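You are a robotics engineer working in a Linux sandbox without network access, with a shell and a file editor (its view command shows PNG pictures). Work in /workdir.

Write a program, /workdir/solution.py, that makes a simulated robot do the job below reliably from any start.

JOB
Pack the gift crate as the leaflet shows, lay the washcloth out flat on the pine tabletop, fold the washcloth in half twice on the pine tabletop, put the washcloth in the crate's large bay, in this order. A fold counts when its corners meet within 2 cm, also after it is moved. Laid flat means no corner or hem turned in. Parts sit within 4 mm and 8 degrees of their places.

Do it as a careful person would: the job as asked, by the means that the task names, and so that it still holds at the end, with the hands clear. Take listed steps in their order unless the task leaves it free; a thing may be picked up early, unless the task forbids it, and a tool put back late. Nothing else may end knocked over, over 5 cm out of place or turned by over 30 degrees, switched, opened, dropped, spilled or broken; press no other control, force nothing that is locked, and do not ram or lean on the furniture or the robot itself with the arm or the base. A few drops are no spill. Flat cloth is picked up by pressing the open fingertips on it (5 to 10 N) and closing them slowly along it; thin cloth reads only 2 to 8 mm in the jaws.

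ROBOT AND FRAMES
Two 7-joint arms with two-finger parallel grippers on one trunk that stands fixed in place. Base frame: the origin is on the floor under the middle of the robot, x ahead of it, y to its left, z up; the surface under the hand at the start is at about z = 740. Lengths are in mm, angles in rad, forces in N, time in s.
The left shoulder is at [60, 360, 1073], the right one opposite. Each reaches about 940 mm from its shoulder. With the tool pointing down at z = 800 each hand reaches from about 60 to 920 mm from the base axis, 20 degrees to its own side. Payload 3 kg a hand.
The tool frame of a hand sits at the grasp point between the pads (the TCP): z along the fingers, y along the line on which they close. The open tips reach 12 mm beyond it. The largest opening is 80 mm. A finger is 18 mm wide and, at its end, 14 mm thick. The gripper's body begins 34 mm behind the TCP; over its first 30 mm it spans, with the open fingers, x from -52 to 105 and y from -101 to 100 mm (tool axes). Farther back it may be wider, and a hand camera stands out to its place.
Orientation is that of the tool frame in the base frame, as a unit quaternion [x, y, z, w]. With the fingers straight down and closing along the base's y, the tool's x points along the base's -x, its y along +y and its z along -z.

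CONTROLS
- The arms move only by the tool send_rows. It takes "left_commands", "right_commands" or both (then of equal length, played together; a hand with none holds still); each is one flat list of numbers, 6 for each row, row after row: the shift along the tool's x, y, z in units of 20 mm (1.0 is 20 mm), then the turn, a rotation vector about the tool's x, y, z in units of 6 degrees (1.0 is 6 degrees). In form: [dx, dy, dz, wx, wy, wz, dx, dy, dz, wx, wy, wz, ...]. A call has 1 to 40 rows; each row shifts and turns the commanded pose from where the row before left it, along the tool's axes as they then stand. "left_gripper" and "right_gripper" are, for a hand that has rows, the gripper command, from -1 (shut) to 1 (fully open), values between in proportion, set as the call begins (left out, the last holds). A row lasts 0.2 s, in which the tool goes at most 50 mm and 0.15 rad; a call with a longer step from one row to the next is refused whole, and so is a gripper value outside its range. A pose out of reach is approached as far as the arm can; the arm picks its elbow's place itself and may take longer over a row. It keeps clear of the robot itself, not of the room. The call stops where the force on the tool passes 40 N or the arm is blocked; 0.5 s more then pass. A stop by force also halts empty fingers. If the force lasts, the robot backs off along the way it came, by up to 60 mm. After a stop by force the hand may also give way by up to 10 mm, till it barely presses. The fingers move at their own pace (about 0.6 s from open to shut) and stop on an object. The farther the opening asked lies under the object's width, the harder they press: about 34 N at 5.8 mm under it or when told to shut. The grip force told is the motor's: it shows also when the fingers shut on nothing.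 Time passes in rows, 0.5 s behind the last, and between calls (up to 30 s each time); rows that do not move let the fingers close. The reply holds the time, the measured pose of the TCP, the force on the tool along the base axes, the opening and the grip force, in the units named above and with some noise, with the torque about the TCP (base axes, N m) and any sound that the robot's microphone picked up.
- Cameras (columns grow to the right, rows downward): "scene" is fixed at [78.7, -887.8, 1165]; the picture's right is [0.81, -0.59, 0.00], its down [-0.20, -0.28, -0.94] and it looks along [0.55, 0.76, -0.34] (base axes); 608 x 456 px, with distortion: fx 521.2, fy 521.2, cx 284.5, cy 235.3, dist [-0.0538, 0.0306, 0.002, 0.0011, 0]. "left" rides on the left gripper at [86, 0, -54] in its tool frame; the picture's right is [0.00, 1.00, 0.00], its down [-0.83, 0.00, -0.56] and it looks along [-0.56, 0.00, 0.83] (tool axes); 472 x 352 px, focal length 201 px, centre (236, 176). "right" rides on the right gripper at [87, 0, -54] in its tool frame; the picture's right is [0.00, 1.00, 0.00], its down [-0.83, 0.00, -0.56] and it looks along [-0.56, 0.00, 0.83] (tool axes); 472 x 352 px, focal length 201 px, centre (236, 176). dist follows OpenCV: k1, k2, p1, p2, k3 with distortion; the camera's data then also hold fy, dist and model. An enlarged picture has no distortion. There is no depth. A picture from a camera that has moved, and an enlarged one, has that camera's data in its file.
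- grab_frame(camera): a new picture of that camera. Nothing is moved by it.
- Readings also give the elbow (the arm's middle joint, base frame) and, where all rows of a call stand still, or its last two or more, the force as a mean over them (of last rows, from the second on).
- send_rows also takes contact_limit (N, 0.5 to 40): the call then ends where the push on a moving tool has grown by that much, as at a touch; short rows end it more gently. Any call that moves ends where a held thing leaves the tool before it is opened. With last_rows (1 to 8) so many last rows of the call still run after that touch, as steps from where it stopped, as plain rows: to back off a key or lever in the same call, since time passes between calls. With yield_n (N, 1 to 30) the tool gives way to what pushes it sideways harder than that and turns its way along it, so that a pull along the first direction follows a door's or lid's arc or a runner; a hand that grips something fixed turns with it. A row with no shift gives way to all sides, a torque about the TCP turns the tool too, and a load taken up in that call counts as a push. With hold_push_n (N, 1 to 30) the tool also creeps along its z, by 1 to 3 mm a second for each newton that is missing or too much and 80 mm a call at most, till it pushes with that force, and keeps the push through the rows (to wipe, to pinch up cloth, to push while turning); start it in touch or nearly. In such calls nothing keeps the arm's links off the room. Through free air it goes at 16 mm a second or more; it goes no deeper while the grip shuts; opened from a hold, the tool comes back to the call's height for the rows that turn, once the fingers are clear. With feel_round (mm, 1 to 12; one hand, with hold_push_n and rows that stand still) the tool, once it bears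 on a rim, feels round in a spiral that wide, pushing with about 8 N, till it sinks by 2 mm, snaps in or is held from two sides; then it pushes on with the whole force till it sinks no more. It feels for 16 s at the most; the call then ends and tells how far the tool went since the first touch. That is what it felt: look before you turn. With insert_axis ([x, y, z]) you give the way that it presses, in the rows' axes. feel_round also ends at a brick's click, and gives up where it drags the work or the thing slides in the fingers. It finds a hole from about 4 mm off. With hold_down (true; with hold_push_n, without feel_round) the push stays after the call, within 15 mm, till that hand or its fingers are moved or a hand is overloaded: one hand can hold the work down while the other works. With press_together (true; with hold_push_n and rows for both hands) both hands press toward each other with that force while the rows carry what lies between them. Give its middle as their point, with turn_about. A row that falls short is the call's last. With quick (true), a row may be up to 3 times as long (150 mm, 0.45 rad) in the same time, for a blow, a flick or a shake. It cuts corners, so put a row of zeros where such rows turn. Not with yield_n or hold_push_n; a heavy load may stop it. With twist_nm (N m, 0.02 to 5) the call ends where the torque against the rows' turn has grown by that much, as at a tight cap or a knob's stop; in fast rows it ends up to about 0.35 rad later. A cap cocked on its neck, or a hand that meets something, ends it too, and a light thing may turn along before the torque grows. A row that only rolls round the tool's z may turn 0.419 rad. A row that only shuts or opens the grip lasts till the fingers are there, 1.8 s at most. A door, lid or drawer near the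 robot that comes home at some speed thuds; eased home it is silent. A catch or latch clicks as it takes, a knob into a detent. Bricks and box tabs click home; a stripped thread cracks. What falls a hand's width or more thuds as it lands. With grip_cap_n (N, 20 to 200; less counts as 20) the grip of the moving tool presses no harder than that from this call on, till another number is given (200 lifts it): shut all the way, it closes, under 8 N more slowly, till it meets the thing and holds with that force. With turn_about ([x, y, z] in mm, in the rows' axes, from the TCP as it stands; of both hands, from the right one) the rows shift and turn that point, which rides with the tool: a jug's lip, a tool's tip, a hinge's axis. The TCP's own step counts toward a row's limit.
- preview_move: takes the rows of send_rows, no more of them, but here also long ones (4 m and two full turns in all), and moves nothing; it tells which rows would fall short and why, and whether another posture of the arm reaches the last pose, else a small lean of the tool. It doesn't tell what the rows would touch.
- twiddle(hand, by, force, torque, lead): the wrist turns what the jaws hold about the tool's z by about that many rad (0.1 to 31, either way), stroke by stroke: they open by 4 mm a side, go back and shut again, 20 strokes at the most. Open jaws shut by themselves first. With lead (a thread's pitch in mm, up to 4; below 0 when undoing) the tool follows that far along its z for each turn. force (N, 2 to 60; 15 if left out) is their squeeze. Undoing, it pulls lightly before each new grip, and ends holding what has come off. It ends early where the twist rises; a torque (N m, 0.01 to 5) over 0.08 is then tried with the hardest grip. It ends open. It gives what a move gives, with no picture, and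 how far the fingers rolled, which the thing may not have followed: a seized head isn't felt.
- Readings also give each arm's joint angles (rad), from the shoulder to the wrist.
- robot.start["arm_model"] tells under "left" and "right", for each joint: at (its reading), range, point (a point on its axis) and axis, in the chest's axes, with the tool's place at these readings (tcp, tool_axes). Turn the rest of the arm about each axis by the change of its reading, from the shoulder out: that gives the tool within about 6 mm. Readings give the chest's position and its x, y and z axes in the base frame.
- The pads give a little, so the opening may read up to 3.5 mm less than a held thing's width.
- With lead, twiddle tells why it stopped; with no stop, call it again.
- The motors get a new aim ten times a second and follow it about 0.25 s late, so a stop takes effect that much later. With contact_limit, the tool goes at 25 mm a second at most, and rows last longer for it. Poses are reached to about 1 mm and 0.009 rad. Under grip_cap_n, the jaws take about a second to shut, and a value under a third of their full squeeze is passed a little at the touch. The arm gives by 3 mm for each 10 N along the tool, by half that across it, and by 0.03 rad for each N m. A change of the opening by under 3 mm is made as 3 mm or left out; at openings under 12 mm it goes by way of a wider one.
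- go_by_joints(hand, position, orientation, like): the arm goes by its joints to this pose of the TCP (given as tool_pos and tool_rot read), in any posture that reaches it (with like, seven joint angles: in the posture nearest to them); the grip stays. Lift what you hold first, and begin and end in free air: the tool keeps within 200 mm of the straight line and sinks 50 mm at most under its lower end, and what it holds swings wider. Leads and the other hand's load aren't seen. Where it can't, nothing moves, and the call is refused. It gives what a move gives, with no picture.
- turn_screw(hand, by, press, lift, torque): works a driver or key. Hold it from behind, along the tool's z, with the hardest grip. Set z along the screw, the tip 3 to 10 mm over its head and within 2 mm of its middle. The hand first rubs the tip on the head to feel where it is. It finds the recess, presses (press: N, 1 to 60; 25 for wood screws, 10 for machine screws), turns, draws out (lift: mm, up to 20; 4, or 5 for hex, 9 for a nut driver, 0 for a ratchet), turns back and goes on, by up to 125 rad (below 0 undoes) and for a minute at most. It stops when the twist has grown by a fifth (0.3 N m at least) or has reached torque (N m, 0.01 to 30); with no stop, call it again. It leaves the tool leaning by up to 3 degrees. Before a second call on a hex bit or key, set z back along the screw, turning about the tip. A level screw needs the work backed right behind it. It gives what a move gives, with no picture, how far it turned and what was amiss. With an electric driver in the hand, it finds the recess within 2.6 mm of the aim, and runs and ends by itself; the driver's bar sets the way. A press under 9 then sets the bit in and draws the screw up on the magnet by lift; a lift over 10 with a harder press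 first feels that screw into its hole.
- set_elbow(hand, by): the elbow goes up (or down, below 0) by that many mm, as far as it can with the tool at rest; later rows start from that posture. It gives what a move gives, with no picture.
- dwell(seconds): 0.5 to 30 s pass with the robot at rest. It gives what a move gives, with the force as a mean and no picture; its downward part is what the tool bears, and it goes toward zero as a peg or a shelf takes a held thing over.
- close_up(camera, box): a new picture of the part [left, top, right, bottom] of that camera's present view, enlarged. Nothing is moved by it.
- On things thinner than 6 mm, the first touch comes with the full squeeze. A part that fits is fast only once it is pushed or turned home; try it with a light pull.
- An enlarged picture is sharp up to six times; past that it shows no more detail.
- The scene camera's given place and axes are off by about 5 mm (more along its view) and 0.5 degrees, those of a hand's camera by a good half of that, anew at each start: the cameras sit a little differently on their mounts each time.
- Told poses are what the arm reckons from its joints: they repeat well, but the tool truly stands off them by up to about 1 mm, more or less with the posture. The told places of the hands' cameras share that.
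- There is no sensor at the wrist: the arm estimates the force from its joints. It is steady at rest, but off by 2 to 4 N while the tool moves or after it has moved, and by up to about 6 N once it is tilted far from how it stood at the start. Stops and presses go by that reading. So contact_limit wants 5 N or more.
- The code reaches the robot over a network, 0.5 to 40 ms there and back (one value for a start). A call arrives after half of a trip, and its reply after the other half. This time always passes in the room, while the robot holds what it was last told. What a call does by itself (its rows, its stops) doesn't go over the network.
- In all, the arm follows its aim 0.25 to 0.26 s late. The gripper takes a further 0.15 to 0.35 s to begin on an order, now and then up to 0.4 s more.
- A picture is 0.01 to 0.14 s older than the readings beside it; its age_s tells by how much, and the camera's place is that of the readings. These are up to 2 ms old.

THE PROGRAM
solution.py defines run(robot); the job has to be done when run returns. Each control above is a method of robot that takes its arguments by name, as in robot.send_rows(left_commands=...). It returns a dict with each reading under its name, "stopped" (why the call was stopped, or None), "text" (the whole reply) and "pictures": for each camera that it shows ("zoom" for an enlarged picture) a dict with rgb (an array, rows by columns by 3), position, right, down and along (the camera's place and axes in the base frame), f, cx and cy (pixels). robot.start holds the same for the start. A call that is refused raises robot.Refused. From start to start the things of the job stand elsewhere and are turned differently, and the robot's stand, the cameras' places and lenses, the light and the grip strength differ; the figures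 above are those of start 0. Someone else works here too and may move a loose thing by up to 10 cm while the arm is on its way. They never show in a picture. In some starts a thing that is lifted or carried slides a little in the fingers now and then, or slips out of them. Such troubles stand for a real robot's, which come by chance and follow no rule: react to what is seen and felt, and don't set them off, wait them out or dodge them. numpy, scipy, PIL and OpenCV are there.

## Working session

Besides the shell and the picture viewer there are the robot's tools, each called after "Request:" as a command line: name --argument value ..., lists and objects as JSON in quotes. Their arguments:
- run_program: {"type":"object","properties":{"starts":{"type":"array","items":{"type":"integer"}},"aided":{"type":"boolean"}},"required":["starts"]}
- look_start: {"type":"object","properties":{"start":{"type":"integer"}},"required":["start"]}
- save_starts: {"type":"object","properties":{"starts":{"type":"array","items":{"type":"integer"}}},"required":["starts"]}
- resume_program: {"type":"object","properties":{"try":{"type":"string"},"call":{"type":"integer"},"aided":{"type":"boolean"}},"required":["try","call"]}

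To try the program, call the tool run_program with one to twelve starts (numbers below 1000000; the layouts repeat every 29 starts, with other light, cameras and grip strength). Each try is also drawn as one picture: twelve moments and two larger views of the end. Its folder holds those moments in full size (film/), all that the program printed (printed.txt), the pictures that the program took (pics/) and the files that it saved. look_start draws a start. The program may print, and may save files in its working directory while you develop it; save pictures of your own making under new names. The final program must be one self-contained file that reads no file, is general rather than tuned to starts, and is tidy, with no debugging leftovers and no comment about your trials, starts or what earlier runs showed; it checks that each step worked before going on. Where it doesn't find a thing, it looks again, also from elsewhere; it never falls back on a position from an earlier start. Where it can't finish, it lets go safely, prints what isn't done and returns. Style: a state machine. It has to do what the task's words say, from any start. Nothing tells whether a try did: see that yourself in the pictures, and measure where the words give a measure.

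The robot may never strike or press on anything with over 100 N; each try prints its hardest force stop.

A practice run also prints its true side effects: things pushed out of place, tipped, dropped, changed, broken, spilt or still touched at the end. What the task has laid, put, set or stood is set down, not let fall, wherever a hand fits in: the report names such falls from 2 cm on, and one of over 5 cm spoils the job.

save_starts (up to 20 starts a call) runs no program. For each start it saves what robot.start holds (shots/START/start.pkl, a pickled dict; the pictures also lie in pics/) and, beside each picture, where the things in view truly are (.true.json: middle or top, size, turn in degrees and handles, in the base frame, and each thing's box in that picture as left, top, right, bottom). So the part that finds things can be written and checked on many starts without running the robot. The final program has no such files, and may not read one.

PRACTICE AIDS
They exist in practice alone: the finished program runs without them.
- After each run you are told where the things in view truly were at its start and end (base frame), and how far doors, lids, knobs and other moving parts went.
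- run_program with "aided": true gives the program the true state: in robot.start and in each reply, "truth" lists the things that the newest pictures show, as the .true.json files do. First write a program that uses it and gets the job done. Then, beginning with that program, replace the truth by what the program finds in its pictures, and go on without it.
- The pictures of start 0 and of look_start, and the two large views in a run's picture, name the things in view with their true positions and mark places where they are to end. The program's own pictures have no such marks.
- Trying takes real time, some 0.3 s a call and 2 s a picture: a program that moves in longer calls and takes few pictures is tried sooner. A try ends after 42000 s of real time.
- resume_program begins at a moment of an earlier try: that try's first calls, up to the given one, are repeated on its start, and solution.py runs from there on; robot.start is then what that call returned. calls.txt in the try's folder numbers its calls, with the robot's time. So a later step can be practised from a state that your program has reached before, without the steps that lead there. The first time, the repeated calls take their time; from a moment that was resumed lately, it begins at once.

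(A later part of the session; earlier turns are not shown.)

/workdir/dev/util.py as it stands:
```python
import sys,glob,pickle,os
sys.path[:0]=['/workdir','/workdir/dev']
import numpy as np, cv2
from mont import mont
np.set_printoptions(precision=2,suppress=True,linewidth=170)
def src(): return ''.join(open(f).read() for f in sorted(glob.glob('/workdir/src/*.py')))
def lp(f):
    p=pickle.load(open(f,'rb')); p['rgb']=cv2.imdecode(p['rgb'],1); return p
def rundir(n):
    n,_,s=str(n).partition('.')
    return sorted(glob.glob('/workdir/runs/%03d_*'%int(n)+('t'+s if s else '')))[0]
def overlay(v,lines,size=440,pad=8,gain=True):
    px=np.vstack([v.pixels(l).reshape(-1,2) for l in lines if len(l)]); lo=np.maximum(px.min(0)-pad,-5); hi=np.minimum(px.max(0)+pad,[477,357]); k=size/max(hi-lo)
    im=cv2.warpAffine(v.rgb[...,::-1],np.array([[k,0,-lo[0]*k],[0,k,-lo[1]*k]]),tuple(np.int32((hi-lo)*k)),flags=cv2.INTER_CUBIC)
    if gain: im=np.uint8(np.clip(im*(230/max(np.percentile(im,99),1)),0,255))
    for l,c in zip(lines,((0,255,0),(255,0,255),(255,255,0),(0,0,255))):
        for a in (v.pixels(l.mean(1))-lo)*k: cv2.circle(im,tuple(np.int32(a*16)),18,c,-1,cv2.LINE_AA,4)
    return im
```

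```bash
cd /workdir && cat src/e_scene.py src/f_pack.py
```

```text
# ---------------------------------------------------------------- what is known of the table

class Scene:
    """What has been seen so far, and the moves that keep clear of it."""
    REST_POSES = {"left": Pose(at((450, 380), 320), 0, (-14, 0)), "right": Pose(at((450, -400), 300), 45)}

    def __init__(self, arms):
        self.arms, self.parts = arms, leaflet_parts()
        self.crate = Crate(self.parts)
        self.table = self.leaflet = self.rest = None
        self.white = {hand: np.zeros(3) for hand in HANDS}
        self.calibrated = set()

    def bodies(self, but=None):
        found = [body for body in (self.table, self.leaflet, self.rest) if body]
        if self.crate.spot is not None:
            found += self.crate.solids() + self.crate.contents()
        return found + [solid for part in self.parts if part is not but and not part.packed and part.spot is not None
                        for solid in part.solids(part.spot)]

    def screens(self, hand, but=None):
        """What may hide an edge from a hand's camera."""
        loose = [part for part in self.parts if part is not but and (part.packed or part.spot is not None)]
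        return [Gripper(self.arms.pose(hand), self.arms.gap(hand))] + [
            solid for part in loose for solid in part.solids(self.crate.spot_of(part.seat) if part.packed else part.spot)]

    def travel(self, hand, goal, load=(), **options):
        """Take a hand, and the points of its load, to a pose over everything that is in the way."""
        skin = np.vstack([Gripper(None, self.arms.gap(hand)).skin(), np.reshape(load, (-1, 3))])
        bodies = self.bodies(but=options.pop("but", None))
        way = route(self.arms.pose(hand), goal, skin, bodies) if bodies else [goal]
        stopped = self.arms.move({hand: way}, **options)
        if stopped:
            raise Trouble(f"the {hand} hand was stopped on its way: {stopped}")

    def park(self, hand):
        if np.linalg.norm(self.arms.pose(hand).pos - self.REST_POSES[hand].pos) > 20:
            self.travel(hand, self.REST_POSES[hand])

    def view_of(self, hand, points, turn, distance, pitch=0.0, aside=(0.0, 0.0)):
        """Go and take a picture of the points; `turn` is the hand's yaw from the direction of its arm."""
        target = np.mean(points, 0) + np.r_[aside, 0.0]
        yaw = bearing(target - SHOULDER[hand]) + (turn if hand == "right" else -turn)
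        self.travel(hand, viewing_pose(hand, target, yaw, distance, pitch), gap=80, rest=1)
        return self.arms.look(hand, points)

    def find_crate(self):
        """Look over the table from one place after another until the insert shows."""
        grid = Grid((330, -480), (960, 380), 2.0)
        self.park("left")
        for xy in ((620, -120), (690, -20), (540, -220), (690, -260), (540, 20)):
            self.travel("right", Pose(at(xy, 340)), gap=80)
            view = self.arms.look("right")
            spot = self.crate.find(view, grid)
            if spot is not None:
                self.crate.spot = spot
                return view
        raise Trouble("the crate is nowhere to be seen")

    def calibrate(self, hand):
        """Learn how the hand's camera sits on its mount, and what white looks like to it."""
        views, screens = [], []
        for turn, distance, aside in ((-30, 220, (-30, 50)), (0, 200, (0, -110)), (90, 220, (-110, 0)),
                                      (180, 200, (-20, 60)), (180, 220, (-30, -100))):
            aside = np.multiply(aside, (1, 1 if hand == "right" else -1))
            views.append(self.view_of(hand, self.crate.insert_hull(), turn, distance, aside=aside))
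            screens.append(self.screens(hand))
        spot, mount, share = self.crate.calibrate(views, screens)
        if share < 0.6:
            raise Trouble("the pictures of the crate do not agree")
        seam = placed(strokes([(98, -85, Crate.INSERT), (98, 85, Crate.INSERT)]), spot)
        insert = np.median([view.sample(seam, tones(view)).reshape(-1, 3) for view in views], (0, 1))
        self.white[hand] = insert * [0, 1, 1] + [0.0, -0.05, 0.1]       # the insert is a little warmer than white
        self.crate.spot, self.arms.mount[hand] = spot, mount
        self.calibrated.add(hand)

    def find_bounds(self, views):
        """The table's edges and the leaflet, from where the pine ends."""
        x, y = self.crate.spot[:2]
        views = views + [self.view_of("right", rectangle((x + 110, y + 20), (200, 200), TABLE_Z), 75, 320)]
        palettes = [colours(view, self.white["right"]) for view in views]

        def edge(low, high, axis, sign, colour="pine", slant=None):
            grid = Grid(low, high, 2.0)
            points = grid.level(0.0)
            if slant:
                points[..., 2] += (points[..., 0] - slant) / Leaflet.SLANT
            shown = mosaic(views, [np.ones_like(palette[colour]) for palette in palettes], points)
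            share = mosaic(views, [palette[colour] for palette in palettes], points).sum(1 - axis)
            seen = shown.sum(1 - axis) > 10
            places = np.moveaxis(grid.xy, axis, 0)[seen, 0, axis]
            place, rise = border(places, sign * share[seen] / shown.sum(1 - axis)[seen]) if seen.any() else (0, 0)
            if rise < 0.15:
                raise Trouble("an edge of the table or the leaflet does not show")
            return place

        near = edge((x - 350, y - 300), (x - 120, y + 400), 0, 1)
        right = edge((near + 20, y - 520), (near + 330, y - 200), 1, 1)
        left = edge((near + 20, y + 300), (near + 450, y + 650), 1, -1)
        foot = edge((x + 90, right + 50), (x + 330, right + 230), 0, -1)
        end = edge((foot + 25, right + 300), (foot + 70, right + 600), 1, -1, "white", foot)
        self.table, self.leaflet = Table(near, right, left), Leaflet(foot, end)

    def sight_left_edge(self):
        """Measure the table's left edge closely, since the fingers will work right beside it."""
        self.park("left")
        line = strokes([at((self.table.near + ahead, self.table.left), -2.0) for ahead in (20, 380)], 10.0)
        view = self.arms.look("left", line[:, 0], 20.0)
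        shift, _ = fit_outline([(view, tones(view), line)], lambda trial, _, own: own + (0, trial[0], 0), [0.0], (10, 4, 2), 10.0)
        self.table.left += shift[0]

    def sight_crate(self, hand, screens=()):
        """Measure the crate anew from where the hand is."""
        view, screens = self.arms.look(hand, self.crate.insert_hull()), screens or self.screens(hand)
        spot, share = self.crate.measure(view, self.crate.spot, screens)
        if share < 0.5:
            raise Trouble("the crate is not where it was")
        self.crate.spot = spot

    def floors(self, grid, part):
        """The heights at which a loose part may stand, each with where on the grid."""
        points = grid.level(0.0)
        own = own_frame(points, self.crate.spot)[..., :2]
        beside = self.table.holds(grid.xy) & (box_distance(own, Crate.HALF) > 5) & (self.leaflet.distance(points) > 0)
        if isinstance(part, Divider):
            return [(part.REST, beside)]
        return [(0.0, beside), (Crate.FLOOR, box_distance(own - Crate.BAY, Crate.BAY_HALF) < -5),
                (Crate.INSERT, box_distance(own - (98, 0), (60, 98)) < 0)]

    def survey(self, beside=-245.0):
        """Two pictures of the table to one side of the crate, and the grid that they cover."""
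        middle = self.crate.spot[:2] + (-20, beside)
        area = np.vstack([rectangle(middle, (215, 135), TABLE_Z + height) for height in (0, 50)])
        views = [self.view_of("right", area, 80 * (beside < 0), 340, -15, (aside, 0)) for aside in (60, -70)]
        return views, Grid(middle - (290, 200), middle + (290, 200), 2.0)

    def find_parts(self):
        """Look for the loose parts to the crate's right, then in it and to its left."""
        missing = [part for part in self.parts if not part.packed]
        for beside in (-245.0, 0.0, 240.0):
            views, grid = self.survey(beside)
            palettes = [colours(view, self.white["right"]) for view in views]
            for part in missing:
                part.spot = None
                for floor, allowed in self.floors(grid, part):
                    spot = part.find(views, palettes, grid, floor, allowed)
                    if spot is not None:
                        part.spot = part.measure(views, spot)[0]
                        break
            missing = [part for part in missing if part.spot is None]
            if not missing:
                return
        raise Trouble(f"the {missing[0].name} is nowhere to be seen")


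# ---------------------------------------------------------------- packing the crate

class Packer:
    """The steps that bring one part after another to its seat."""
    GRIP_N = 30
    WAITING_PLACE = np.r_[Crate.BAY, 0.0, Crate.FLOOR]

    def __init__(self, scene):
        self.scene, self.arms, self.crate = scene, scene.arms, scene.crate
        self.move = self.hold = None

    def next_part(self):
        return next((part for part in self.scene.parts if not part.packed), None)

    def plan(self):
        """Choose hand and grip; a part that no grip can both take and seat is stood in the large bay first."""
        part = self.next_part()
        bodies = self.scene.bodies(but=part)
        self.move = (Transfer.best(part, self.crate, part.seat, bodies, {"right": 0.0, "left": 3.0})
                     or Transfer.best(part, self.crate, self.WAITING_PLACE, bodies, {"right": 0.0, "left": 3.0}))
        if not self.move:
            raise Trouble(f"no grip fits the {part.name}")
        self.scene.park(other(self.move.hand))

    def sight_part(self):
        """Measure the part anew from just above it."""
        part, hand = self.move.part, self.move.hand
        view = self.arms.look(hand, placed(part.hull(15.0), part.spot))
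        spot, share = part.measure([view], part.spot, self.scene.screens(hand, but=part), (7.0, 4.0, 2.0, 1.2))
        moved = np.linalg.norm(spot[:2] - part.spot[:2]) + abs(spot[2] - part.spot[2]) / 3
        if moved > 8 or share < 0.45 or part.shows_at(view, colours(view, self.scene.white[hand]), spot) < 0.25:
            raise Trouble(f"the {part.name} is not where it was")
        part.spot = spot

    def take_pose(self):
        part, yaw = self.move.part, self.move.take.yaw
        if len(part.yaws) > 1:
            yaw += wrap(part.spot[2] - yaw, 90)
        return grip_pose(part, part.spot, yaw, self.move.pitch)

    def pick(self):
        part, hand, arms = self.move.part, self.move.hand, self.arms
        above = self.take_pose().raised_to(part.spot[3] + part.height + 32)
        self.scene.travel(hand, above, gap=self.move.width + Transfer.TAKE_PLAY, rest=1)
        self.sight_part()
        if isinstance(part, Divider):
            self.scene.rest = Solid(np.r_[part.spot[:3], 0.0], (0, 0), (70, 20), 19.0)
        take = self.take_pose()
        if arms.move({hand: [take.raised_to(part.spot[3] + part.height + 20), take]}, step=5, contact_limit=9):
            raise Trouble(f"the fingers met something above the {part.name}")
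        arms.wait(hand, gap=0, grip_cap_n=self.GRIP_N)
        self.hold = Hold(Hold.of(part.spot, take).rot, Hold.of(part.spot, arms.pose(hand)).pos * [1, 0, 1])
        self.check_grip()

    def holding(self):
        return self.hold is not None and -4.5 < self.arms.gap(self.move.hand) - self.move.width < 3.0

    def check_grip(self):
        if not self.holding():
            raise Trouble(f"the {self.move.part.name} is not in the jaws")

    def held(self, points):
        """Points of the held part in the base frame."""
        return self.arms.pose(self.move.hand).place(self.hold.in_tool(points))

    def pose_over(self, spot, height, like):
        """The pose near `like` that holds the part upright over the spot, with its foot at this height."""
        yaw = bearing((like.rot @ self.hold.rot)[:, 0])
        if len(self.move.part.yaws) > 1:
            yaw += wrap(spot[2] - yaw, 180)
        return self.hold.pose_for(np.r_[spot[:2], yaw, height], like.yaw)

    def seat_pose(self, height, offset=(0.0, 0.0)):
        return self.pose_over(self.crate.spot_of(self.move.seat + np.r_[offset, 0.0, 0.0]), height, self.move.leave)

    def carry_to(self, pose):
        part = self.move.part
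        self.scene.travel(self.move.hand, pose, self.hold.in_tool(part.hull()), but=part, step=30, rest=1)
        self.check_grip()

    def carry(self):
        part, hand = self.move.part, self.move.hand
        self.arms.move({hand: self.arms.pose(hand).shifted(UP * 22)}, step=11)
        self.check_grip()
        if isinstance(part, Divider):
            self.sight_divider()
        self.carry_to(self.seat_pose(Crate.RIM + 16))
        foot, ahead = self.held([(0, 0, 0), (1, 0, 0)])
        load = part.solids(np.r_[foot[:2], bearing(ahead - foot), foot[2] - TABLE_Z])
        self.scene.sight_crate(hand, self.scene.screens(hand, but=part) + load)

    def sight_divider(self):
        """Its slot leaves it a millimetre, so see how it sits in the jaws, with one end over the white insert."""
        part, hand = self.move.part, self.move.hand
        side = np.sign(self.hold.rot[0, 0])
        self.carry_to(self.seat_pose(Crate.RIM + 16, (64.0, 30.0 * np.sign(heading(self.move.leave.yaw)[1]))))
        view = self.arms.look(hand, self.held(rectangle((side * (part.half[0] - 6), 0), (18, 9), 32)))
        along, across = part.end_offset(view, self.held, side)
        turn = side * across / (part.half[0] - part.grip_aside)
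        self.hold = self.hold.slid((along, -side * part.grip_aside * turn, 0.0), np.degrees(turn))

    def lower(self, pose):
        """Feel down toward the pose; returns how high the part's foot then is."""
        self.arms.move({self.move.hand: pose}, step=3, contact_limit=8)
        return self.held((0, 0, 0))[2] - TABLE_Z

    def insert(self):
        part, hand, seat = self.move.part, self.move.hand, self.move.seat
        hover = (part.mouth if seat is part.seat else seat[3]) + 12
        for offset in [(0.0, 0.0)] * 2 + [1.2 * heading(angle) for angle in (0, 180, 90, 270)]:
            self.arms.move({hand: self.seat_pose(hover, offset)}, step=8)
            depth = self.lower(self.seat_pose(seat[3] - 6, offset))
            self.check_grip()
            if depth < seat[3] + 6 or seat is not part.seat:
                self.release()
                part.spot, part.packed = self.crate.spot_of(seat), seat is part.seat
                return
            if isinstance(part, Divider) and depth < Crate.INSERT - 5:
                break       # one end has caught and turned it in the jaws
            hover = depth + 12
        raise Trouble(f"the {part.name} does not go in")

    def release(self):
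        part, hand = self.move.part, self.move.hand
        self.arms.wait(hand, gap=max(self.move.width + Transfer.LEAVE_PLAY, 13.0))
        self.hold = None
        self.arms.move({hand: self.arms.pose(hand).shifted(UP * (part.height - part.grip_height + 32))}, step=15)

    def put_back(self):
        """Stand what the hand still holds where it was taken from, and lift the hand clear."""
        if self.move is None:
            return
        part, hand = self.move.part, self.move.hand
        try:
            if self.holding():
                self.carry_to(self.pose_over(part.spot, part.spot[3] + 30, self.move.take))
                self.lower(self.pose_over(part.spot, part.spot[3] - 8, self.move.take))
        finally:
            if self.hold is not None:
                if self.holding():
                    self.lower(self.arms.pose(hand).raised_to(part.grip_height - 4))
                self.release()
            self.move = None

    def check_seats(self):
        """See that every packed part stands in its seat; one that does not counts as loose again."""
        scene = self.scene
        scene.park("left")
        area = np.vstack([self.crate.insert_hull(), self.crate.insert_hull() + UP * 60])
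        views = [scene.view_of("right", area, turn, 240) for turn in (170, 20)]
        palettes = [colours(view, scene.white["right"]) for view in views]
        for part in scene.parts:
            seat = self.crate.spot_of(part.seat)
            spot, _ = part.measure(views, seat, scene.screens("right", but=part)[1:])
            shown = max(part.shows_at(view, palette, seat) for view, palette in zip(views, palettes))
            if shown < 0.25 or np.linalg.norm(spot[:2] - seat[:2]) > 5 or abs(spot[2] - seat[2]) > 10:
                part.packed = False
        if self.next_part():
            raise Trouble(f"the {self.next_part().name} is not in its seat")
```

```bash
cd /workdir && cat src/g_shape.py src/h_cloth.py
```

```text
# ---------------------------------------------------------------- seeing the washcloth

SIDE = 297.0        # of the washcloth


def fit_line(points):
    """A point on the line through the points, its direction from the first to the last, and their scatter."""
    middle = points.mean(0)
    _, spread, axes = np.linalg.svd(points - middle, full_matrices=False)
    return middle, axes[0] * np.sign(axes[0] @ (points[-1] - points[0]) or 1.0), spread[1] / np.sqrt(len(points))


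def crossing(a, b):
    return a[0] + a[1] * np.linalg.lstsq(np.column_stack([a[1], -b[1]]), b[0] - a[0], rcond=None)[0][0]


class Corner:
    """A tip of the outline. `flaw` is small for a corner of the cloth that lies free, large for the end of a crease."""

    def __init__(self, shape, index, arm=34):
        before, after = (fit_line(shape.line.take(index + side * np.arange(5, arm), 0, mode="wrap")) for side in (-1, 1))
        self.angle = (bearing(before[1]) - bearing(after[1])) % 360
        self.inward = bearing(after[1]) + self.angle / 2
        blunt = np.linalg.norm(shape.line - crossing(before, after), axis=1).min()
        self.tip = crossing(before, after) if blunt < 5 else shape.line[index]
        fan = self.tip + np.arange(14, 40, 2.0)[:, None, None] * heading(self.inward + np.linspace(-25, 25, 9)).T
        uneven = shape.grid.read(shape.shade, fan).std()
        self.flaw = abs(self.angle - 90) / 15 + (before[2] + after[2]) / 0.8 + blunt / 2 + uneven / 0.03


class Shape:
    """The washcloth's outline on the table, counter-clockwise in steps of a millimetre."""

    def __init__(self, view, white, grid, height=3.0):
        points = grid.level(height)
        purple = view.sample(points, colours(view, white)["purple"]) * view.shows(points)
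        labels, count = ndimage.label(ndimage.gaussian_filter(purple, 1.0) > 0.5)
        sizes = np.bincount(labels.ravel())[1:] * grid.step ** 2
        if not count or sizes.max() < 0.05 * SIDE ** 2:
            raise Trouble("the washcloth is not to be seen")
        mask = ndimage.binary_fill_holes(labels == 1 + np.argmax(sizes))
        self.grid, self.shade = grid, view.sample(points, tones(view, 1.5)[..., 0])
        self.area, self.middle = mask.sum() * grid.step ** 2, grid.xy[mask].mean(0)
        line = grid.to_table(cv2.findContours(np.uint8(mask), cv2.RETR_EXTERNAL, cv2.CHAIN_APPROX_NONE)[0][0][:, 0])
        line = ndimage.gaussian_filter1d(line, 1.5, axis=0, mode="wrap")
        run = np.r_[0.0, np.cumsum(np.linalg.norm(np.diff(line, axis=0), axis=1))]
        self.line = np.column_stack([np.interp(np.arange(run[-1]), run, column) for column in line.T])

    def corners(self):
        """The tips of the outline, in its order."""
        bulge = np.roll(self.line, -14, 0) - self.line, np.roll(self.line, 14, 0) - self.line
        angle = np.degrees(np.arctan2(bulge[1][:, 1], bulge[1][:, 0]) - np.arctan2(bulge[0][:, 1], bulge[0][:, 0])) % 360
        tips = (angle < 140) & (angle == ndimage.minimum_filter1d(angle, 51, mode="wrap"))
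        return [Corner(self, index) for index in np.flatnonzero(tips)]

    def quad(self):
        """The four corners of straight sides laid along the outline: near right, far right, far left, near left."""
        box = cv2.boxPoints(cv2.minAreaRect(np.float32(self.line))).astype(float)
        box = box[np.argsort([bearing(corner - box.mean(0)) for corner in box])]
        sides = []
        for a, b in zip(box, np.roll(box, -1, 0)):
            marks = np.linspace(a, b, 50)[6:-6]
            sides.append(fit_line(self.line[np.linalg.norm(self.line - marks[:, None], axis=2).argmin(1)]))
        return np.array([crossing(sides[k - 1], sides[k]) for k in range(4)])

    def misses(self, points):
        """How far the points lie from the outline."""
        return np.linalg.norm(self.line - np.asarray(points)[:, None], axis=2).min(1)

    def corner_near(self, xy):
        return min(self.corners(), key=lambda corner: np.linalg.norm(corner.tip - xy), default=None)

    def tips(self):
        """The corners of the quad, each moved onto the outline's own tip if there is one close by."""
        found = [(xy, self.corner_near(xy)) for xy in self.quad()]
        return np.array([corner.tip if corner and np.linalg.norm(corner.tip - xy) < 16 else xy for xy, corner in found])

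    def sides(self):
        """The lengths of the right, far, left and near side."""
        return np.linalg.norm(np.roll(self.quad(), -1, 0) - self.quad(), axis=1)

    def is_open(self):
        """Whether all four corners are out, though there may still be a ridge."""
        return self.area > 0.8 * SIDE ** 2 and self.misses(self.quad()).max() < 17

    def is_flat(self):
        square = all(abs(self.corner_near(xy).angle - 90) < 25 for xy in self.quad()) if self.corners() else False
        return square and self.area > 0.93 * SIDE ** 2 and self.sides().min() > 0.935 * SIDE and self.misses(self.quad()).max() < 12

    def hem(self):
        """The two tips most likely to be the ends of one hem, for the right hand and the left.

        Little cloth lies beyond the line between such tips. A hem that faces away from the robot is best, with the
        right hand's end the outermost on that side.
        """
        def cost(pair):
            right, left = pair
            span, facing = np.linalg.norm(left.tip - right.tip), bearing(left.tip - right.tip) - 90
            beyond = np.max((self.line - right.tip) @ heading(facing))
            return (min(right.flaw, 7.0) + min(left.flaw, 7.0) + beyond / 20 + abs(wrap(facing)) / 60
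                    + min(right.tip[1] - self.line[:, 1].min(), 40.0) / 10 + 20 * (not 130 < span < SIDE + 20))

        pairs = list(itertools.permutations(self.corners(), 2))
        if not pairs:
            raise Trouble("no two corners of the washcloth show")
        return min(pairs, key=cost)


# ---------------------------------------------------------------- handling the washcloth

class Cloth:
    """The ways of looking at the washcloth, pushing it about and taking hold of it."""
    LEANS = sorted(itertools.product(range(-45, 46, 5), repeat=2), key=np.linalg.norm)
    SIGNS = {"right": -1, "left": 1}
    OVERHANG = 31.0     # beyond the table's left edge, for a grip on its two faces

    def __init__(self, scene):
        self.scene, self.arms, self.crate = scene, scene.arms, scene.crate
        skin = Gripper(None, 60).skin()
        self.body = skin[skin[:, 2] <= -34]

    @property
    def table(self):
        return self.scene.table

    def room(self, pose):
        return clearance(pose.place(self.body), self.scene.bodies()).min()

    def stance(self, hand, xy, height, yaw, level=False):
        """The most upright pose in reach that keeps the hand's body clear, or None; `level` keeps both tips as high."""
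        poses = (Pose(at(xy, height), yaw, heading(yaw) * pitch + heading(yaw + 90) * roll)
                 for pitch, roll in self.LEANS if not (level and roll))
        return next((pose for pose in poses if reach_left(hand, pose) >= 0 and self.room(pose) > 7), None)

    def lead(self, paths, **options):
        """Move the hands along their paths, all the way."""
        if any(pose is None for path in paths.values() for pose in path):
            raise Trouble("the washcloth is out of reach")
        stopped = self.arms.move(paths, **options)
        if stopped:
            raise Trouble(f"a move with the washcloth fell short: {stopped}")

    def approach(self, poses, gap):
        """Bring the hands over everything and down to these poses."""
        def way(hand, pose):
            now, high = self.arms.pose(hand), 150.0 if hand == "right" else 110.0
            return [now.raised_to(max(high, now.pos[2] - TABLE_Z)), pose.raised_to(high), pose.shifted(UP * 25), pose]

        self.lead({hand: way(hand, pose) if pose else [None] for hand, pose in poses.items()}, step=[46, 46, 46, 20], gap=gap)

    def look_from(self, xy, height):
        """Put the left hand's camera straight above the place."""
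        now, pose = self.arms.pose("left"), Pose(at(xy, height), 0, (-14, 0))
        pose = pose.shifted(-(pose.rot @ CAMERA)[:2])
        pose = leaned_to_reach("left", pose.shifted((max(0.0, 420 - pose.pos[0]), 0)))
        self.lead({"left": [now.raised_to(max(130.0, now.pos[2] - TABLE_Z)), pose]}, gap=80, rest=1)

    def outline(self, low, high, height=3.0):
        view = self.arms.look("left", rectangle((low + high) / 2, (high - low) / 2, TABLE_Z + height))
        return Shape(view, self.scene.white["left"], Grid(low, high, np.max(high - low) / 450), height)

    def survey(self, height=3.0):
        """Find the washcloth, from more than one place if need be, and take its outline from above."""
        table, trouble = self.table, None
        grid = Grid((table.near - 80, table.right), (table.near + 620, table.left + 80), 2.0)
        for ahead, aside in ((140, 200), (300, 200), (140, 480)):
            self.look_from((table.near + ahead, table.left - aside), 320)
            try:
                line = Shape(self.arms.look("left"), self.scene.white["left"], grid, height).line
                return self.outline(line.min(0) - 25, line.max(0) + 25, height)
            except Trouble as unseen:
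                trouble = unseen
        raise trouble

    def corner_at(self, xy, height):
        """Measure a corner that is about here from straight above."""
        self.look_from(xy, 190)
        corner = self.outline(np.subtract(xy, 110), np.add(xy, 110), height).corner_near(xy)
        if corner is None or np.linalg.norm(corner.tip - xy) > 40:
            raise Trouble("the washcloth's corner is not where it should be")
        return corner.tip

    def slide(self, start, end, yaw=0.0, turn=0.0, gap=80, height=21.0):
        """Press on the cloth with the left fingertips and slide it over the table."""
        pose = self.stance("left", start, height, yaw, level=True) or Pose(at(start, height), yaw)
        self.approach({"left": pose}, gap)
        self.arms.wait("left", 4, hold_push_n=5)
        pose = self.arms.pose("left")
        self.lead({"left": [Pose(np.r_[end, pose.pos[2]], yaw + turn, heading(yaw + turn) * (pose.lean @ heading(yaw)))]},
                  step=14, hold_push_n=5)

    def pinch(self, poses, gap, push):
        """Press the open fingertips down and close them on the cloth."""
        self.approach(poses, gap)
        self.arms.wait(list(poses), 4, hold_push_n=push)
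        self.arms.wait(list(poses), hold_push_n=push, gap=0, grip_cap_n=200)
        self.check_hold(poses)

    def check_hold(self, hands, least=1.0):
        for hand in hands:
            if not least < self.arms.gap(hand) < 16:
                raise Trouble(f"the {hand} hand has no proper hold of the washcloth")

    def grip_faces(self, x, layers):
        """Take what hangs over the table's left edge between the left jaws, one above and one below."""
        grip = Pose(at((x, self.table.left + TIP + 5), 2.0 * layers), 0, (0, -90))
        beside = grip.shifted((0, 34))
        while reach_left("left", beside) < 0 and beside.pos[0] > x - 100:
            beside = beside.shifted((-10, 0))
        over = Pose(beside.pos + (0, -10, 150), 0, (0, -45))
        self.lead({"left": [over, beside.shifted(UP * 60), beside, grip.shifted((0, 10))]}, step=[46, 46, 30, 20], gap=80)
        if self.arms.move({"left": grip}, step=5, contact_limit=9):
            self.arms.move({"left": self.arms.pose("left").shifted((0, 5))})
        self.arms.wait("left", gap=0, grip_cap_n=200)
        self.check_hold(["left"], 2.5 * layers - 1.3)

    def let_go(self):
        """Lower what the hands still hold onto the table, open them and take them clear."""
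        holding = [hand for hand in HANDS if 1 < self.arms.gap(hand) < 16 and self.arms.pose(hand).pos[2] > TABLE_Z + 70]
        if holding:
            middle = np.mean([self.arms.pose(hand).pos[1] for hand in holding])
            over = {hand: self.arms.pose(hand).shifted((0, self.table.left - 200 - middle)) for hand in holding}
            ahead = max(self.table.near + 170, 560.0)
            self.arms.move({hand: [pose.raised_to(max(250.0, pose.pos[2] - TABLE_Z)),
                                   self.stance(hand, (ahead, pose.pos[1]), 55, pose.yaw) or pose.raised_to(150)]
                            for hand, pose in over.items()}, step=25)
        self.arms.wait(HANDS, 2, gap=60)
        poses = {hand: self.arms.pose(hand) for hand in HANDS}
        back = {hand: pose.shifted(-30 * pose.rot[:, 2]) for hand, pose in poses.items()}
        self.arms.move({hand: [pose, pose.raised_to(max(160.0, pose.pos[2] - TABLE_Z))] for hand, pose in back.items()})
        self.scene.park("right")


class Folder(Cloth):
    """The steps that lay the washcloth flat, fold it twice and put it in the bay."""
    INSET = 28.0        # from a corner's tip to the pinch
    GRIP_FROM_CORNER = 60.0
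    FLIP = ((122, 45, -75), (90, 92, -50), (50, 118, -25), (0, 128, 0), (-75, 100, 25), (-122, 55, 30), (-136, 35, 30))
    STOW = ((-115, 195, -45), (-110, 160, -45), (-50, 120, -45), (5, 95, -45), (30, 72, -45), (42, 57, -45))

    def crate_side(self):
        return placed(rectangle((0, 0), Crate.HALF, 0.0), self.crate.spot)[:, 1].max()

    def lane(self):
        """The line along which both hands lay the cloth down: as far from the crate as the right hand's reach allows."""
        far = max(self.table.near, 370) + SIDE
        lanes = self.table.left - np.arange(175.0, 226.0, 10.0)
        return next((y for y in lanes if self.stance("right", (far, y - 120), 25, 90)), lanes[-1])

    def abreast(self, stops, lane, span, yaws):
        """Paths for the two hands, side by side through the stops (x, height)."""
        return {hand: [self.stance(hand, (x, lane + sign * span / 2), height, yaws[hand]) for x, height in stops]
                for hand, sign in self.SIGNS.items()}

    def farthest(self, x, y, height, yaw):
        """The largest x up to the given one that the right hand reaches."""
        return next((x - back for back in range(0, 200, 10) if self.stance("right", (x - back, y), height, yaw)), x)

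    def release_both(self, gap, sweep):
        self.arms.wait(HANDS, 2, gap=gap)
        poses = {hand: self.arms.pose(hand).shifted(sweep) for hand in HANDS}
        self.arms.move({hand: [pose, pose.raised_to(160)] for hand, pose in poses.items()}, step=[15, 40])
        self.scene.park("right")

    def corner_grip(self, hand, corner):
        """The pose that straddles a corner, and the yaw with which the hand then lays it down as a far corner."""
        liked, low_high = (100, -150)[hand == "left"], yaw_range(hand, corner.tip)
        for yaw in sorted(allowed_yaws(hand, corner.tip, corner.inward, 180), key=lambda yaw: abs(yaw - liked)):
            pose = self.stance(hand, corner.tip + self.INSET * heading(corner.inward), 18, yaw, level=True)
            last = yaw + wrap(-135 * self.SIGNS[hand] - corner.inward)
            if pose and low_high[0] < last < low_high[1]:
                return pose, last
        return None, None

    def offer_hem(self, shape):
        """Choose a hem and arrange it so that each hand can take one end; returns the ends."""
        right, left = shape.hem()
        facing = wrap(bearing(left.tip - right.tip) - 90)
        while abs(facing + 30) > 70:
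            turn = np.clip(-facing, -100, 100)
            self.slide(shape.middle, (self.table.near + 200, self.table.left - 180), -turn / 2 - 45, turn)
            shape, facing = self.survey(), facing + turn
            right, left = shape.hem()
        if np.linalg.norm(left.tip - right.tip) < 0.9 * SIDE or self.corner_grip("right", right)[0] is None:
            handy = max(self.table.near + 50, 400), self.crate_side() + 76
            yaw = min(allowed_yaws("left", right.tip, right.inward, 180), key=lambda yaw: abs(yaw + 60))
            self.slide(right.tip + 26 * heading(right.inward), handy, yaw, -115 - yaw, gap=4)
            shape = self.survey()
            right = shape.corner_near(handy + self.INSET * heading(-115))
            left = min(shape.corners(), key=lambda corner: np.linalg.norm(corner.tip - left.tip) / 40 + corner.flaw)
        return right, left

    def spread(self, shape):
        """Lift the cloth by one hem till it hangs free, and lay it down moving away from the robot."""
        right, left = self.offer_hem(shape)
        (right_pose, right_yaw), (left_pose, left_yaw) = self.corner_grip("right", right), self.corner_grip("left", left)
        self.pinch({"left": left_pose}, 66, 5)
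        self.arms.move({"left": Pose(left_pose.pos + UP * 30, left_pose.yaw, left_pose.lean + (0, -20))})
        self.pinch({"right": right_pose}, 64, 5)
        yaws, lane, near = {"right": right_yaw, "left": left_yaw}, self.lane(), self.table.near
        slack = self.abreast([(max(near + 60, 420), 335)], lane, SIDE - 70, yaws)
        self.lead({hand: [self.arms.pose(hand).raised_to(130)] + slack[hand] for hand in HANDS}, step=36)
        self.arms.move({hand: slack[hand][0].shifted((0, 12.5 * sign)) for hand, sign in self.SIGNS.items()},
                       step=4, contact_limit=8)
        self.check_hold(HANDS)
        span = np.linalg.norm(self.arms.pose("left").pos - self.arms.pose("right").pos) - 4
        end = self.farthest(max(near, 370) + SIDE, lane - span / 2, 52, right_yaw)
        begin = max(end - 330, near - 60, 360)
        stops = (begin, 325), (begin, 300), (begin + 40, 230), (end - 90, 75), (end - 20, 62), (end, 52)
        self.lead(self.abreast(stops, lane, span, yaws), step=[35, 10, 25, 25, 22, 15])
        self.release_both(80, (10, 0, 25))

    def smooth(self):
        """Draw the cloth out by its far hem till it lies flat and wholly on the table; returns its outline."""
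        shape = self.survey()
        for _ in range(3):
            if shape.area < 0.6 * SIDE ** 2:
                break
            far = shape.quad()[1:3].mean(0)
            ahead = max(25.0, self.table.near + 20 + SIDE - far[0])
            aside = np.clip(0.0, self.crate_side() + 12 - shape.line[:, 1].min(), self.table.left - 8 - shape.line[:, 1].max())
            self.slide(far - (45, 0), far + (ahead - 45, aside))
            shape = self.survey()
            if shape.is_flat() and self.table.holds(shape.line).all() or not shape.is_open():
                break
        return shape

    def fold_once(self, shape):
        """Lift the flat cloth by the ends of its middle line, so that the halves hang together, and lay it down."""
        tips, near = shape.tips(), self.table.near
        halves = np.linalg.norm(tips[[1, 2]] - tips[[0, 3]], axis=1) / 2 + 2
        for _ in range(3):
            ends = [tips[far] + unit(tips[close] - tips[far]) * half for (close, far), half in zip(((0, 1), (3, 2)), halves)]
            across = unit(ends[1] - ends[0])
            places = {"right": ends[0] + 36 * across, "left": ends[1] - 36 * across}
            yaws = {"right": bearing(across), "left": bearing(across) - 180}
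            back = next((back for back in range(0, 140, 10)
                         if self.stance("right", places["right"] - (back, 0), 20, yaws["right"], level=True)), 140)
            if not back:
                break
            start = tips[[0, 3]].mean(0) + (max(45, near + back + 25 - tips[0, 0]), 0)
            self.slide(start, start - (back + 5, 0))
            tips = self.survey().tips()
        self.pinch({hand: self.stance(hand, places[hand], 20, yaws[hand], level=True) for hand in HANDS}, 46, 7)
        lane, span, yaws = self.lane(), np.linalg.norm(places["left"] - places["right"]), {"right": 90, "left": -90}
        end = self.farthest(max(near + 175, 590), lane - span / 2, self.RELEASE[0], 90)
        begin = max(end - 230, near - 40, 365)
        graze = (145, 118) if begin > near - 30 else (115, 95)
        stops = (begin, 165), (begin + 10, graze[0]), (begin + 90, graze[1]), (end - 35, max(48, self.RELEASE[0] + 6)), (end, self.RELEASE[0])
        paths = self.abreast(stops, lane, span, yaws)
        self.lead({hand: [self.arms.pose(hand).raised_to(150), paths[hand][0]] for hand in HANDS}, step=22, rest=3)
        self.lead({hand: paths[hand][1:] for hand in HANDS}, step=18)
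        self.release_both(*self.RELEASE[1:])

    RELEASE = 30, 60, (5, 0, 25)

    def fold_twice(self, shape):
        """Take the strip's left end by its faces and turn it over onto the right end."""
        right, _, _, left = shape.tips()
        edge, half = self.table.left + self.OVERHANG, np.linalg.norm(left - right) / 2
        x = np.clip(left[0], max(self.table.near + 18, 410), max(self.table.near + 18, 470))
        for _ in range(3):
            skew = bearing(left - right) - 90
            self.slide(left + 65 * heading(skew) - 80 * heading(skew + 90), (x + 65, edge - 80), skew - 90, -skew, 60, 26)
            right, left = self.corner_at((x, edge - 2 * half), 6.0), self.corner_at((x, edge), 0.0)
            if abs(left[1] - edge) < 8 and abs(left[0] - right[0]) < 15:
                break
        x = left[0] + self.GRIP_FROM_CORNER
        self.grip_faces(x, 2)
        shares = np.minimum(np.arange(len(self.FLIP)) / 5, 1)
        path = [Pose(at((x + (right[0] - left[0] + 3) * share, right[1] + SIDE / 2 + aside), height), 0, (0, lean))
                for share, (aside, height, lean) in zip(shares, self.FLIP)]
        self.lead({"left": [self.cleared(pose) for pose in path]}, step=20)
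        self.arms.wait("left", gap=30)
        pose = self.arms.pose("left")
        self.arms.move({"left": [self.cleared(pose.shifted((0, -25, 12))), Pose(pose.pos + (0, -25, 130))]}, step=[10, 40])

    def cleared(self, pose):
        """The pose, raised as far as the hand's body needs to pass the crate."""
        bodies = self.crate.solids() + self.crate.contents()
        while clearance(pose.place(self.body), bodies).min() < 2:
            pose = pose.shifted(UP * 3)
        return pose

    def stow(self, shape):
        """Turn the packet's open side over the table's edge, take it there, and draw it over the crate's wall into the bay."""
        quad, edge = shape.quad(), self.table.left + self.OVERHANG
        skew = bearing(quad[3] - quad[0]) - 90
        x, half = max(quad[0, 0], self.table.near + 28), SIDE / 4
        start = quad[0] + half * (heading(skew) + heading(skew + 90))
        self.slide(start, (x + half, edge - half), skew, -90 - skew, 50, 36)
        corner = self.corner_at((x, edge), 8.0)
        if abs(corner[1] - edge) > 7:
            self.slide(corner + (half, -half), (corner[0] + half, edge - half), -90, 0, 50, 36)
            corner = self.corner_at((corner[0], edge), 8.0)
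        x = corner[0] + self.GRIP_FROM_CORNER
        self.grip_faces(x, 4)
        rise = [Pose(at((x, self.table.left + aside), height), 0, (0, lean))
                for aside, height, lean in ((10, 60, -85), (-20, 130, -75), (-100, 195, -70))]
        yaw, along = self.crate.spot[2], Crate.BAY[0] + self.GRIP_FROM_CORNER - half
        path = [Pose(placed((along, aside, height), self.crate.spot), yaw, heading(yaw + 90) * lean)
                for aside, height, lean in self.STOW]
        self.lead({"left": rise + path[:1]}, step=25, rest=3)
        self.lead({"left": path[1:]}, step=16)
        self.arms.wait("left", gap=30)
        pose, aside = self.arms.pose("left"), np.r_[heading(yaw + 90), 0]
        self.arms.move({"left": [pose.shifted(20 * aside + 14 * UP), pose.shifted(35 * aside + 45 * UP),
                                 Pose(pose.pos + 35 * aside + 130 * UP, 0, (-14, 0))]}, step=[10, 15, 40])

    def in_bay(self):
        """The outline of the cloth in the bay, in the crate's frame."""
        bay = placed(np.r_[Crate.BAY, 0.0], self.crate.spot)[:2]
        self.look_from(bay, 260)
        return self.outline(bay - 170, bay + 170, 22.0)
```

```bash
cd /workdir && cat src/i_job.py dev/hook.py dev/v1.py dev/h3.py; cat dev/sum.sh; ls dev runs
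```

```text
# ---------------------------------------------------------------- the state machine

class Job:
    """Each state is a method that returns the next state. Trouble in one leads to its recovery, a few times at most."""

    def __init__(self, robot):
        self.robot, self.arms = robot, Arms(robot)
        self.scene = Scene(self.arms)
        self.packer, self.folder = Packer(self.scene), Folder(self.scene)
        self.shape = None       # the washcloth as last seen
        self.undone = ["pack the crate", "lay the washcloth flat", "fold it once", "fold it twice", "put it in the bay"]

    def run(self):
        recovery = {
            self.find_crate: (self.find_crate, 3), self.find_parts: (self.find_crate, 2),
            self.pick: (self.put_back, 12), self.carry: (self.put_back, 12), self.insert: (self.put_back, 10),
            self.put_back: (self.find_crate, 3), self.check_crate: (self.find_crate, 3),
        }
        troubles, state = collections.Counter(), self.find_crate
        while state:
            try:
                state = state()
            except (Trouble, self.robot.Refused) as trouble:
                print(f"{state.__name__}: {trouble}")
                troubles[state] += 1
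                fallback, most = recovery.get(state, (self.free_hands, 3))
                state = None if state == self.finish else fallback if troubles[state] <= most else self.finish
        print("Not done: " + ", ".join(self.undone) if self.undone else "The job is done.")

    def done(self, step):
        self.undone = [other_step for other_step in self.undone if other_step != step]

    def find_crate(self):
        scene = self.scene
        views = [scene.find_crate(), self.arms.look("left")]
        if scene.table is None:
            scene.calibrate("right")
            scene.find_bounds(views + scene.survey()[0])
        else:
            scene.view_of("right", scene.crate.insert_hull(), 0, 220)
            scene.sight_crate("right")
        if "left" not in scene.calibrated:
            scene.park("right")
            scene.calibrate("left")
            scene.sight_left_edge()
        return self.find_parts

    def find_parts(self):
        self.scene.find_parts()
        return self.pick

    def pick(self):
        self.packer.plan()
        self.packer.pick()
        return self.carry

    def carry(self):
        self.packer.carry()
        return self.insert

    def insert(self):
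        self.packer.insert()
        return self.pick if self.packer.next_part() else self.check_crate

    def put_back(self):
        self.packer.put_back()
        return self.find_crate

    def check_crate(self):
        self.packer.check_seats()
        self.done("pack the crate")
        self.scene.park("right")
        return self.spread

    def spread(self):
        self.folder.spread(self.folder.survey())
        self.shape = self.folder.smooth()
        if not self.shape.is_flat():
            raise Trouble("the washcloth does not lie flat")
        self.done("lay the washcloth flat")
        return self.fold_once

    def fold_once(self):
        self.folder.fold_once(self.shape)
        self.shape = self.folder.survey(6.0)
        self.done("fold it once")
        return self.fold_twice

    def fold_twice(self):
        self.folder.fold_twice(self.shape)
        self.shape = self.folder.survey(15.0)
        self.done("fold it twice")
        return self.stow

    def stow(self):
        self.folder.stow(self.shape)
        self.shape = self.folder.in_bay()
        self.done("put it in the bay")
        return self.finish

    def free_hands(self):
        self.folder.let_go()
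        self.shape = self.folder.survey()
        if self.shape.is_flat():
            return self.fold_once
        return self.spread if "fold it once" in self.undone else self.finish

    def finish(self):
        for hand in HANDS:
            self.scene.park(hand)


def run(robot):
    Job(robot).run()

np.set_printoptions(precision=1,suppress=True,linewidth=170,legacy='1.25')
import functools,traceback
def _wrap(cls,name,after=None,before=None):
    f=getattr(cls,name)
    @functools.wraps(f)
    def g(s,*a,**k):
        if before: before(s,*a)
        r=f(s,*a,**k)
        if after: after(s,r,*a)
        return r
    setattr(cls,name,g)
def side(R,c,r=190):
    v=View(R.start['pictures']['scene']); px=v.pixels(c); s=r*v.f/np.linalg.norm(c-v.pos)
    try: R.close_up(camera='scene',box=[int(max(0,px[0]-s)),int(max(0,px[1]-s*.75)),int(min(607,px[0]+s)),int(min(455,px[1]+s*.75))])
    except R.Refused: pass
_O=[]
def cloth_log(R,tag,pic=True):
    t=R.truth.get('washcloth')
    if not t: return
    if pic: side(R,np.array(t['centre']),170); t=R.truth['washcloth']
    c=np.array(t['own_corners'])
    if tag=='FOLD1' or not _O:
        o=np.argsort(c[:,1]); _O[:]=sorted(o[:2],key=lambda i:c[i,2])+sorted(o[2:],key=lambda i:-c[i,2])
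    c=c[_O]; I=lambda a:str(np.round(a).astype(int).tolist()).replace(' ','')
    if tag=='FOLD1': print(tag,I(c[1]-c[0]),I(c[2]-c[3]),'top',t['top_z']-740)
    elif tag=='FLAT': print(tag,t['lies_open'],t['top_z']-740)
    else: print(tag,I(c[1:]-c[0]),'max %.0f'%np.linalg.norm(c[:,None,:2]-c[:,:2],axis=2).max(),'top',t['top_z']-740)
_wrap(Packer,'plan',lambda s,r:print('PLAN',s.move.part.name,s.move.hand,s.move.pitch,s.move.width,round(s.move.take.yaw),round(s.move.leave.yaw),s.move.seat is s.move.part.seat))
_wrap(Packer,'lower',lambda s,r,*a:print('DEPTH',s.move.part.name,round(r,1)))
_wrap(Part,'measure',lambda s,r,*a:print('  meas',s.name,a[1],r[0],round(r[1],2)))
_wrap(Part,'shows_at',lambda s,r,*a:print('  shows',s.name,round(float(r),2)))
_wrap(Crate,'measure',lambda s,r,*a:print('  crate',r[0],round(r[1],2)))
_wrap(Crate,'calibrate',lambda s,r,*a:print('CAL',r[0],r[1][:3],np.degrees(r[1][3:]),round(r[2],2)))
_wrap(Divider,'end_offset',lambda s,r,*a:print('END',r))
_wrap(Scene,'sight_left_edge',lambda s,r,*a:print('BOUNDS',np.array(list(vars(s.table).values())+list(vars(s.leaflet).values()))))
_wrap(Cloth,'survey',lambda s,r,*a:print('SHAPE %.2f'%(r.area/SIDE**2),r.sides().round(),r.misses(r.quad()).round()))
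_wrap(Cloth,'corner_at',lambda s,r,*a:print('  corner',r))
_wrap(Cloth,'check_hold',before=lambda s,hands,*a:print('HOLD',[s.arms.gap(h) for h in hands]))
_wrap(Cloth,'grip_faces',before=lambda s,x,n:n==4 and cloth_log(s.arms.robot,'TWIST',False))
for _n,_t in(('spread','FLAT'),('fold_once','FOLD1'),('fold_twice','FOLD2'),('stow','BAY')):
    _wrap(Job,_n,lambda s,r,_t=_t:cloth_log(s.robot,_t))
def variant(J,n): pass
def run(robot):
    try:
        J=Job(Tracer(robot)); variant(J,_start_no()); J.run()
    except Exception: print('CRASH',traceback.format_exc())
    finally: print('CPU',round(_tm.process_time())); _pad()
def variant(J,n):
    k=[88,102,112,108,101,58,90,94,104,109,113,115].index(n)
    Folder.RELEASE=[(30,60,(5,0,25)),(45,80,(10,0,25)),(34,40,(45,0,4))][k%3]; print('VAR',k%3)
import sys; sys.path.insert(0,'dev')
from util import *
exec(src())
def pose_of(p,h='right'):
    a=Arms.__new__(Arms); a.now=p['read']; return a.pose(h),a.gap(h)
def truth(p,name):
    return [t for t in p['truth'] or [] if t['name']==name]
def load(run):
    f=f'tmp/cal{run}.pkl'
    C=pickle.load(open(f,'rb')) if os.path.exists(f) else {}
    out={}
    for d in sorted(glob.glob(f'runs/{run}_*')):
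        P={int(x[-7:-4]):lp(x) for x in sorted(glob.glob(d+'/c*.pkl'))}
        if d not in C:
            k=[n for n in P if P[n]['cam']=='right']; cr=Crate(leaflet_parts())
            cr.spot=np.r_[truth(P[k[1]],'pine gift crate')[0]['centre'][:2],0,0]
            C[d]=cr.calibrate([View(P[n]) for n in k[1:6]],[[Gripper(*pose_of(P[n]))] for n in k[1:6]])
        out[int(d.split('start')[1])]=P,C[d]
    pickle.dump(C,open(f,'wb')); return out
if __name__=='__main__':
    D=load('013'); ims=[]; lab=[]
    for s,(P,(spot,mount,share)) in D.items():
        k=[n for n in P if P[n]['cam']=='right']; dv=leaflet_parts()[0]; o=''
        for name in ('crate divider','guest soap','lip balm','bubble bath bottle','pine gift crate','washcloth'):
            c=[(n,t['centre']) for n in list(P)[:22] for t in truth(P[n],name)]
            j=[(b[0],np.subtract(b[1],a[1]).tolist()) for a,b in zip(c,c[1:]) if np.linalg.norm(np.subtract(a[1],b[1]))>6]
            if j and abs(j[0][1][2])<3: print('   jump',s,name,j[0])
        t=truth(P[k[6]],'crate divider')[0]; tr=np.r_[t['centre'][:2],t['yaw'],5]
        for ns in ([k[6]],[k[7]],k[6:8],[k[9]]):
            f,sh=dv.measure([View(P[n],mount) for n in ns],tr+[1.5,0,0,0]); o+=' %s %.2f'%((f-tr)[:3].round(1),sh)
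        print(s,o)
        if s in(59,60,75,70):
            for n in [k[7]]+k[9:12]: ims.append(np.uint8(np.clip(P[n]['rgb'][...,::-1]*(230/np.percentile(P[n]['rgb'],99)),0,255))); lab.append(f'{s}:{n}')
    cv2.imwrite('tmp/a.png',mont(ims,4,0.8,lab))
#!/bin/bash
# usage: sum.sh run regex width
for d in runs/$1_*; do echo -n "${d#*start}: "; grep -E "$2" $d/printed.txt | sed 's/np.float64//g; s/SURVEY \[\[.*\]\]/S/; s/, /,/g; s/\.0\b//g; s/  */ /g' | cut -c1-${3:-100} | tr '\n' ';'; echo; done
dev:
base0.py
dry.py
fake.py
g1.py
g2.py
g3.py
g4.py
g5.py
g6.py
g7.py
g8.py
g9.py
geo.py
h1.py
h2.py
h3.py
hook.py
sum.sh
trace.py
util.py
v1.py
x1.py
x10.py
x2.py
x3.py
x4.py
x5.py
x6.py
x7.py
x8.py
x9.py
xlib.py

runs:
003_start0
004_start0
005_start0
005_start15
006_start0
006_start1
006_start2
006_start3
006_start5
006_start6
007_start0
007_start1
007_start12
007_start18
007_start19
007_start27
007_start29
007_start3
007_start30
007_start32
007_start41
007_start47
008_start0
008_start1
008_start12
008_start15
008_start18
008_start19
008_start2
008_start27
008_start3
008_start5
009_start0
009_start1
009_start12
009_start15
009_start17
009_start18
009_start19
009_start2
009_start21
009_start27
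009_start3
009_start5
010_start0
010_start1
010_start13
010_start14
010_start15
010_start19
010_start2
010_start20
010_start25
010_start4
010_start7
010_start9
011_start0
011_start1
011_start14
011_start15
011_start2
011_start25
012_start0
012_start1
012_start12
012_start15
012_start17
012_start18
012_start19
012_start2
012_start21
012_start27
012_start3
012_start5
013_start58
013_start59
013_start60
013_start61
013_start63
013_start70
013_start73
013_start75
013_start76
013_start77
013_start79
013_start85
014_start76
015_start76
016_start76
017_start76
018_start101
018_start102
018_start104
018_start108
018_start109
018_start112
018_start113
018_start115
018_start58
018_start88
018_start90
018_start94
```

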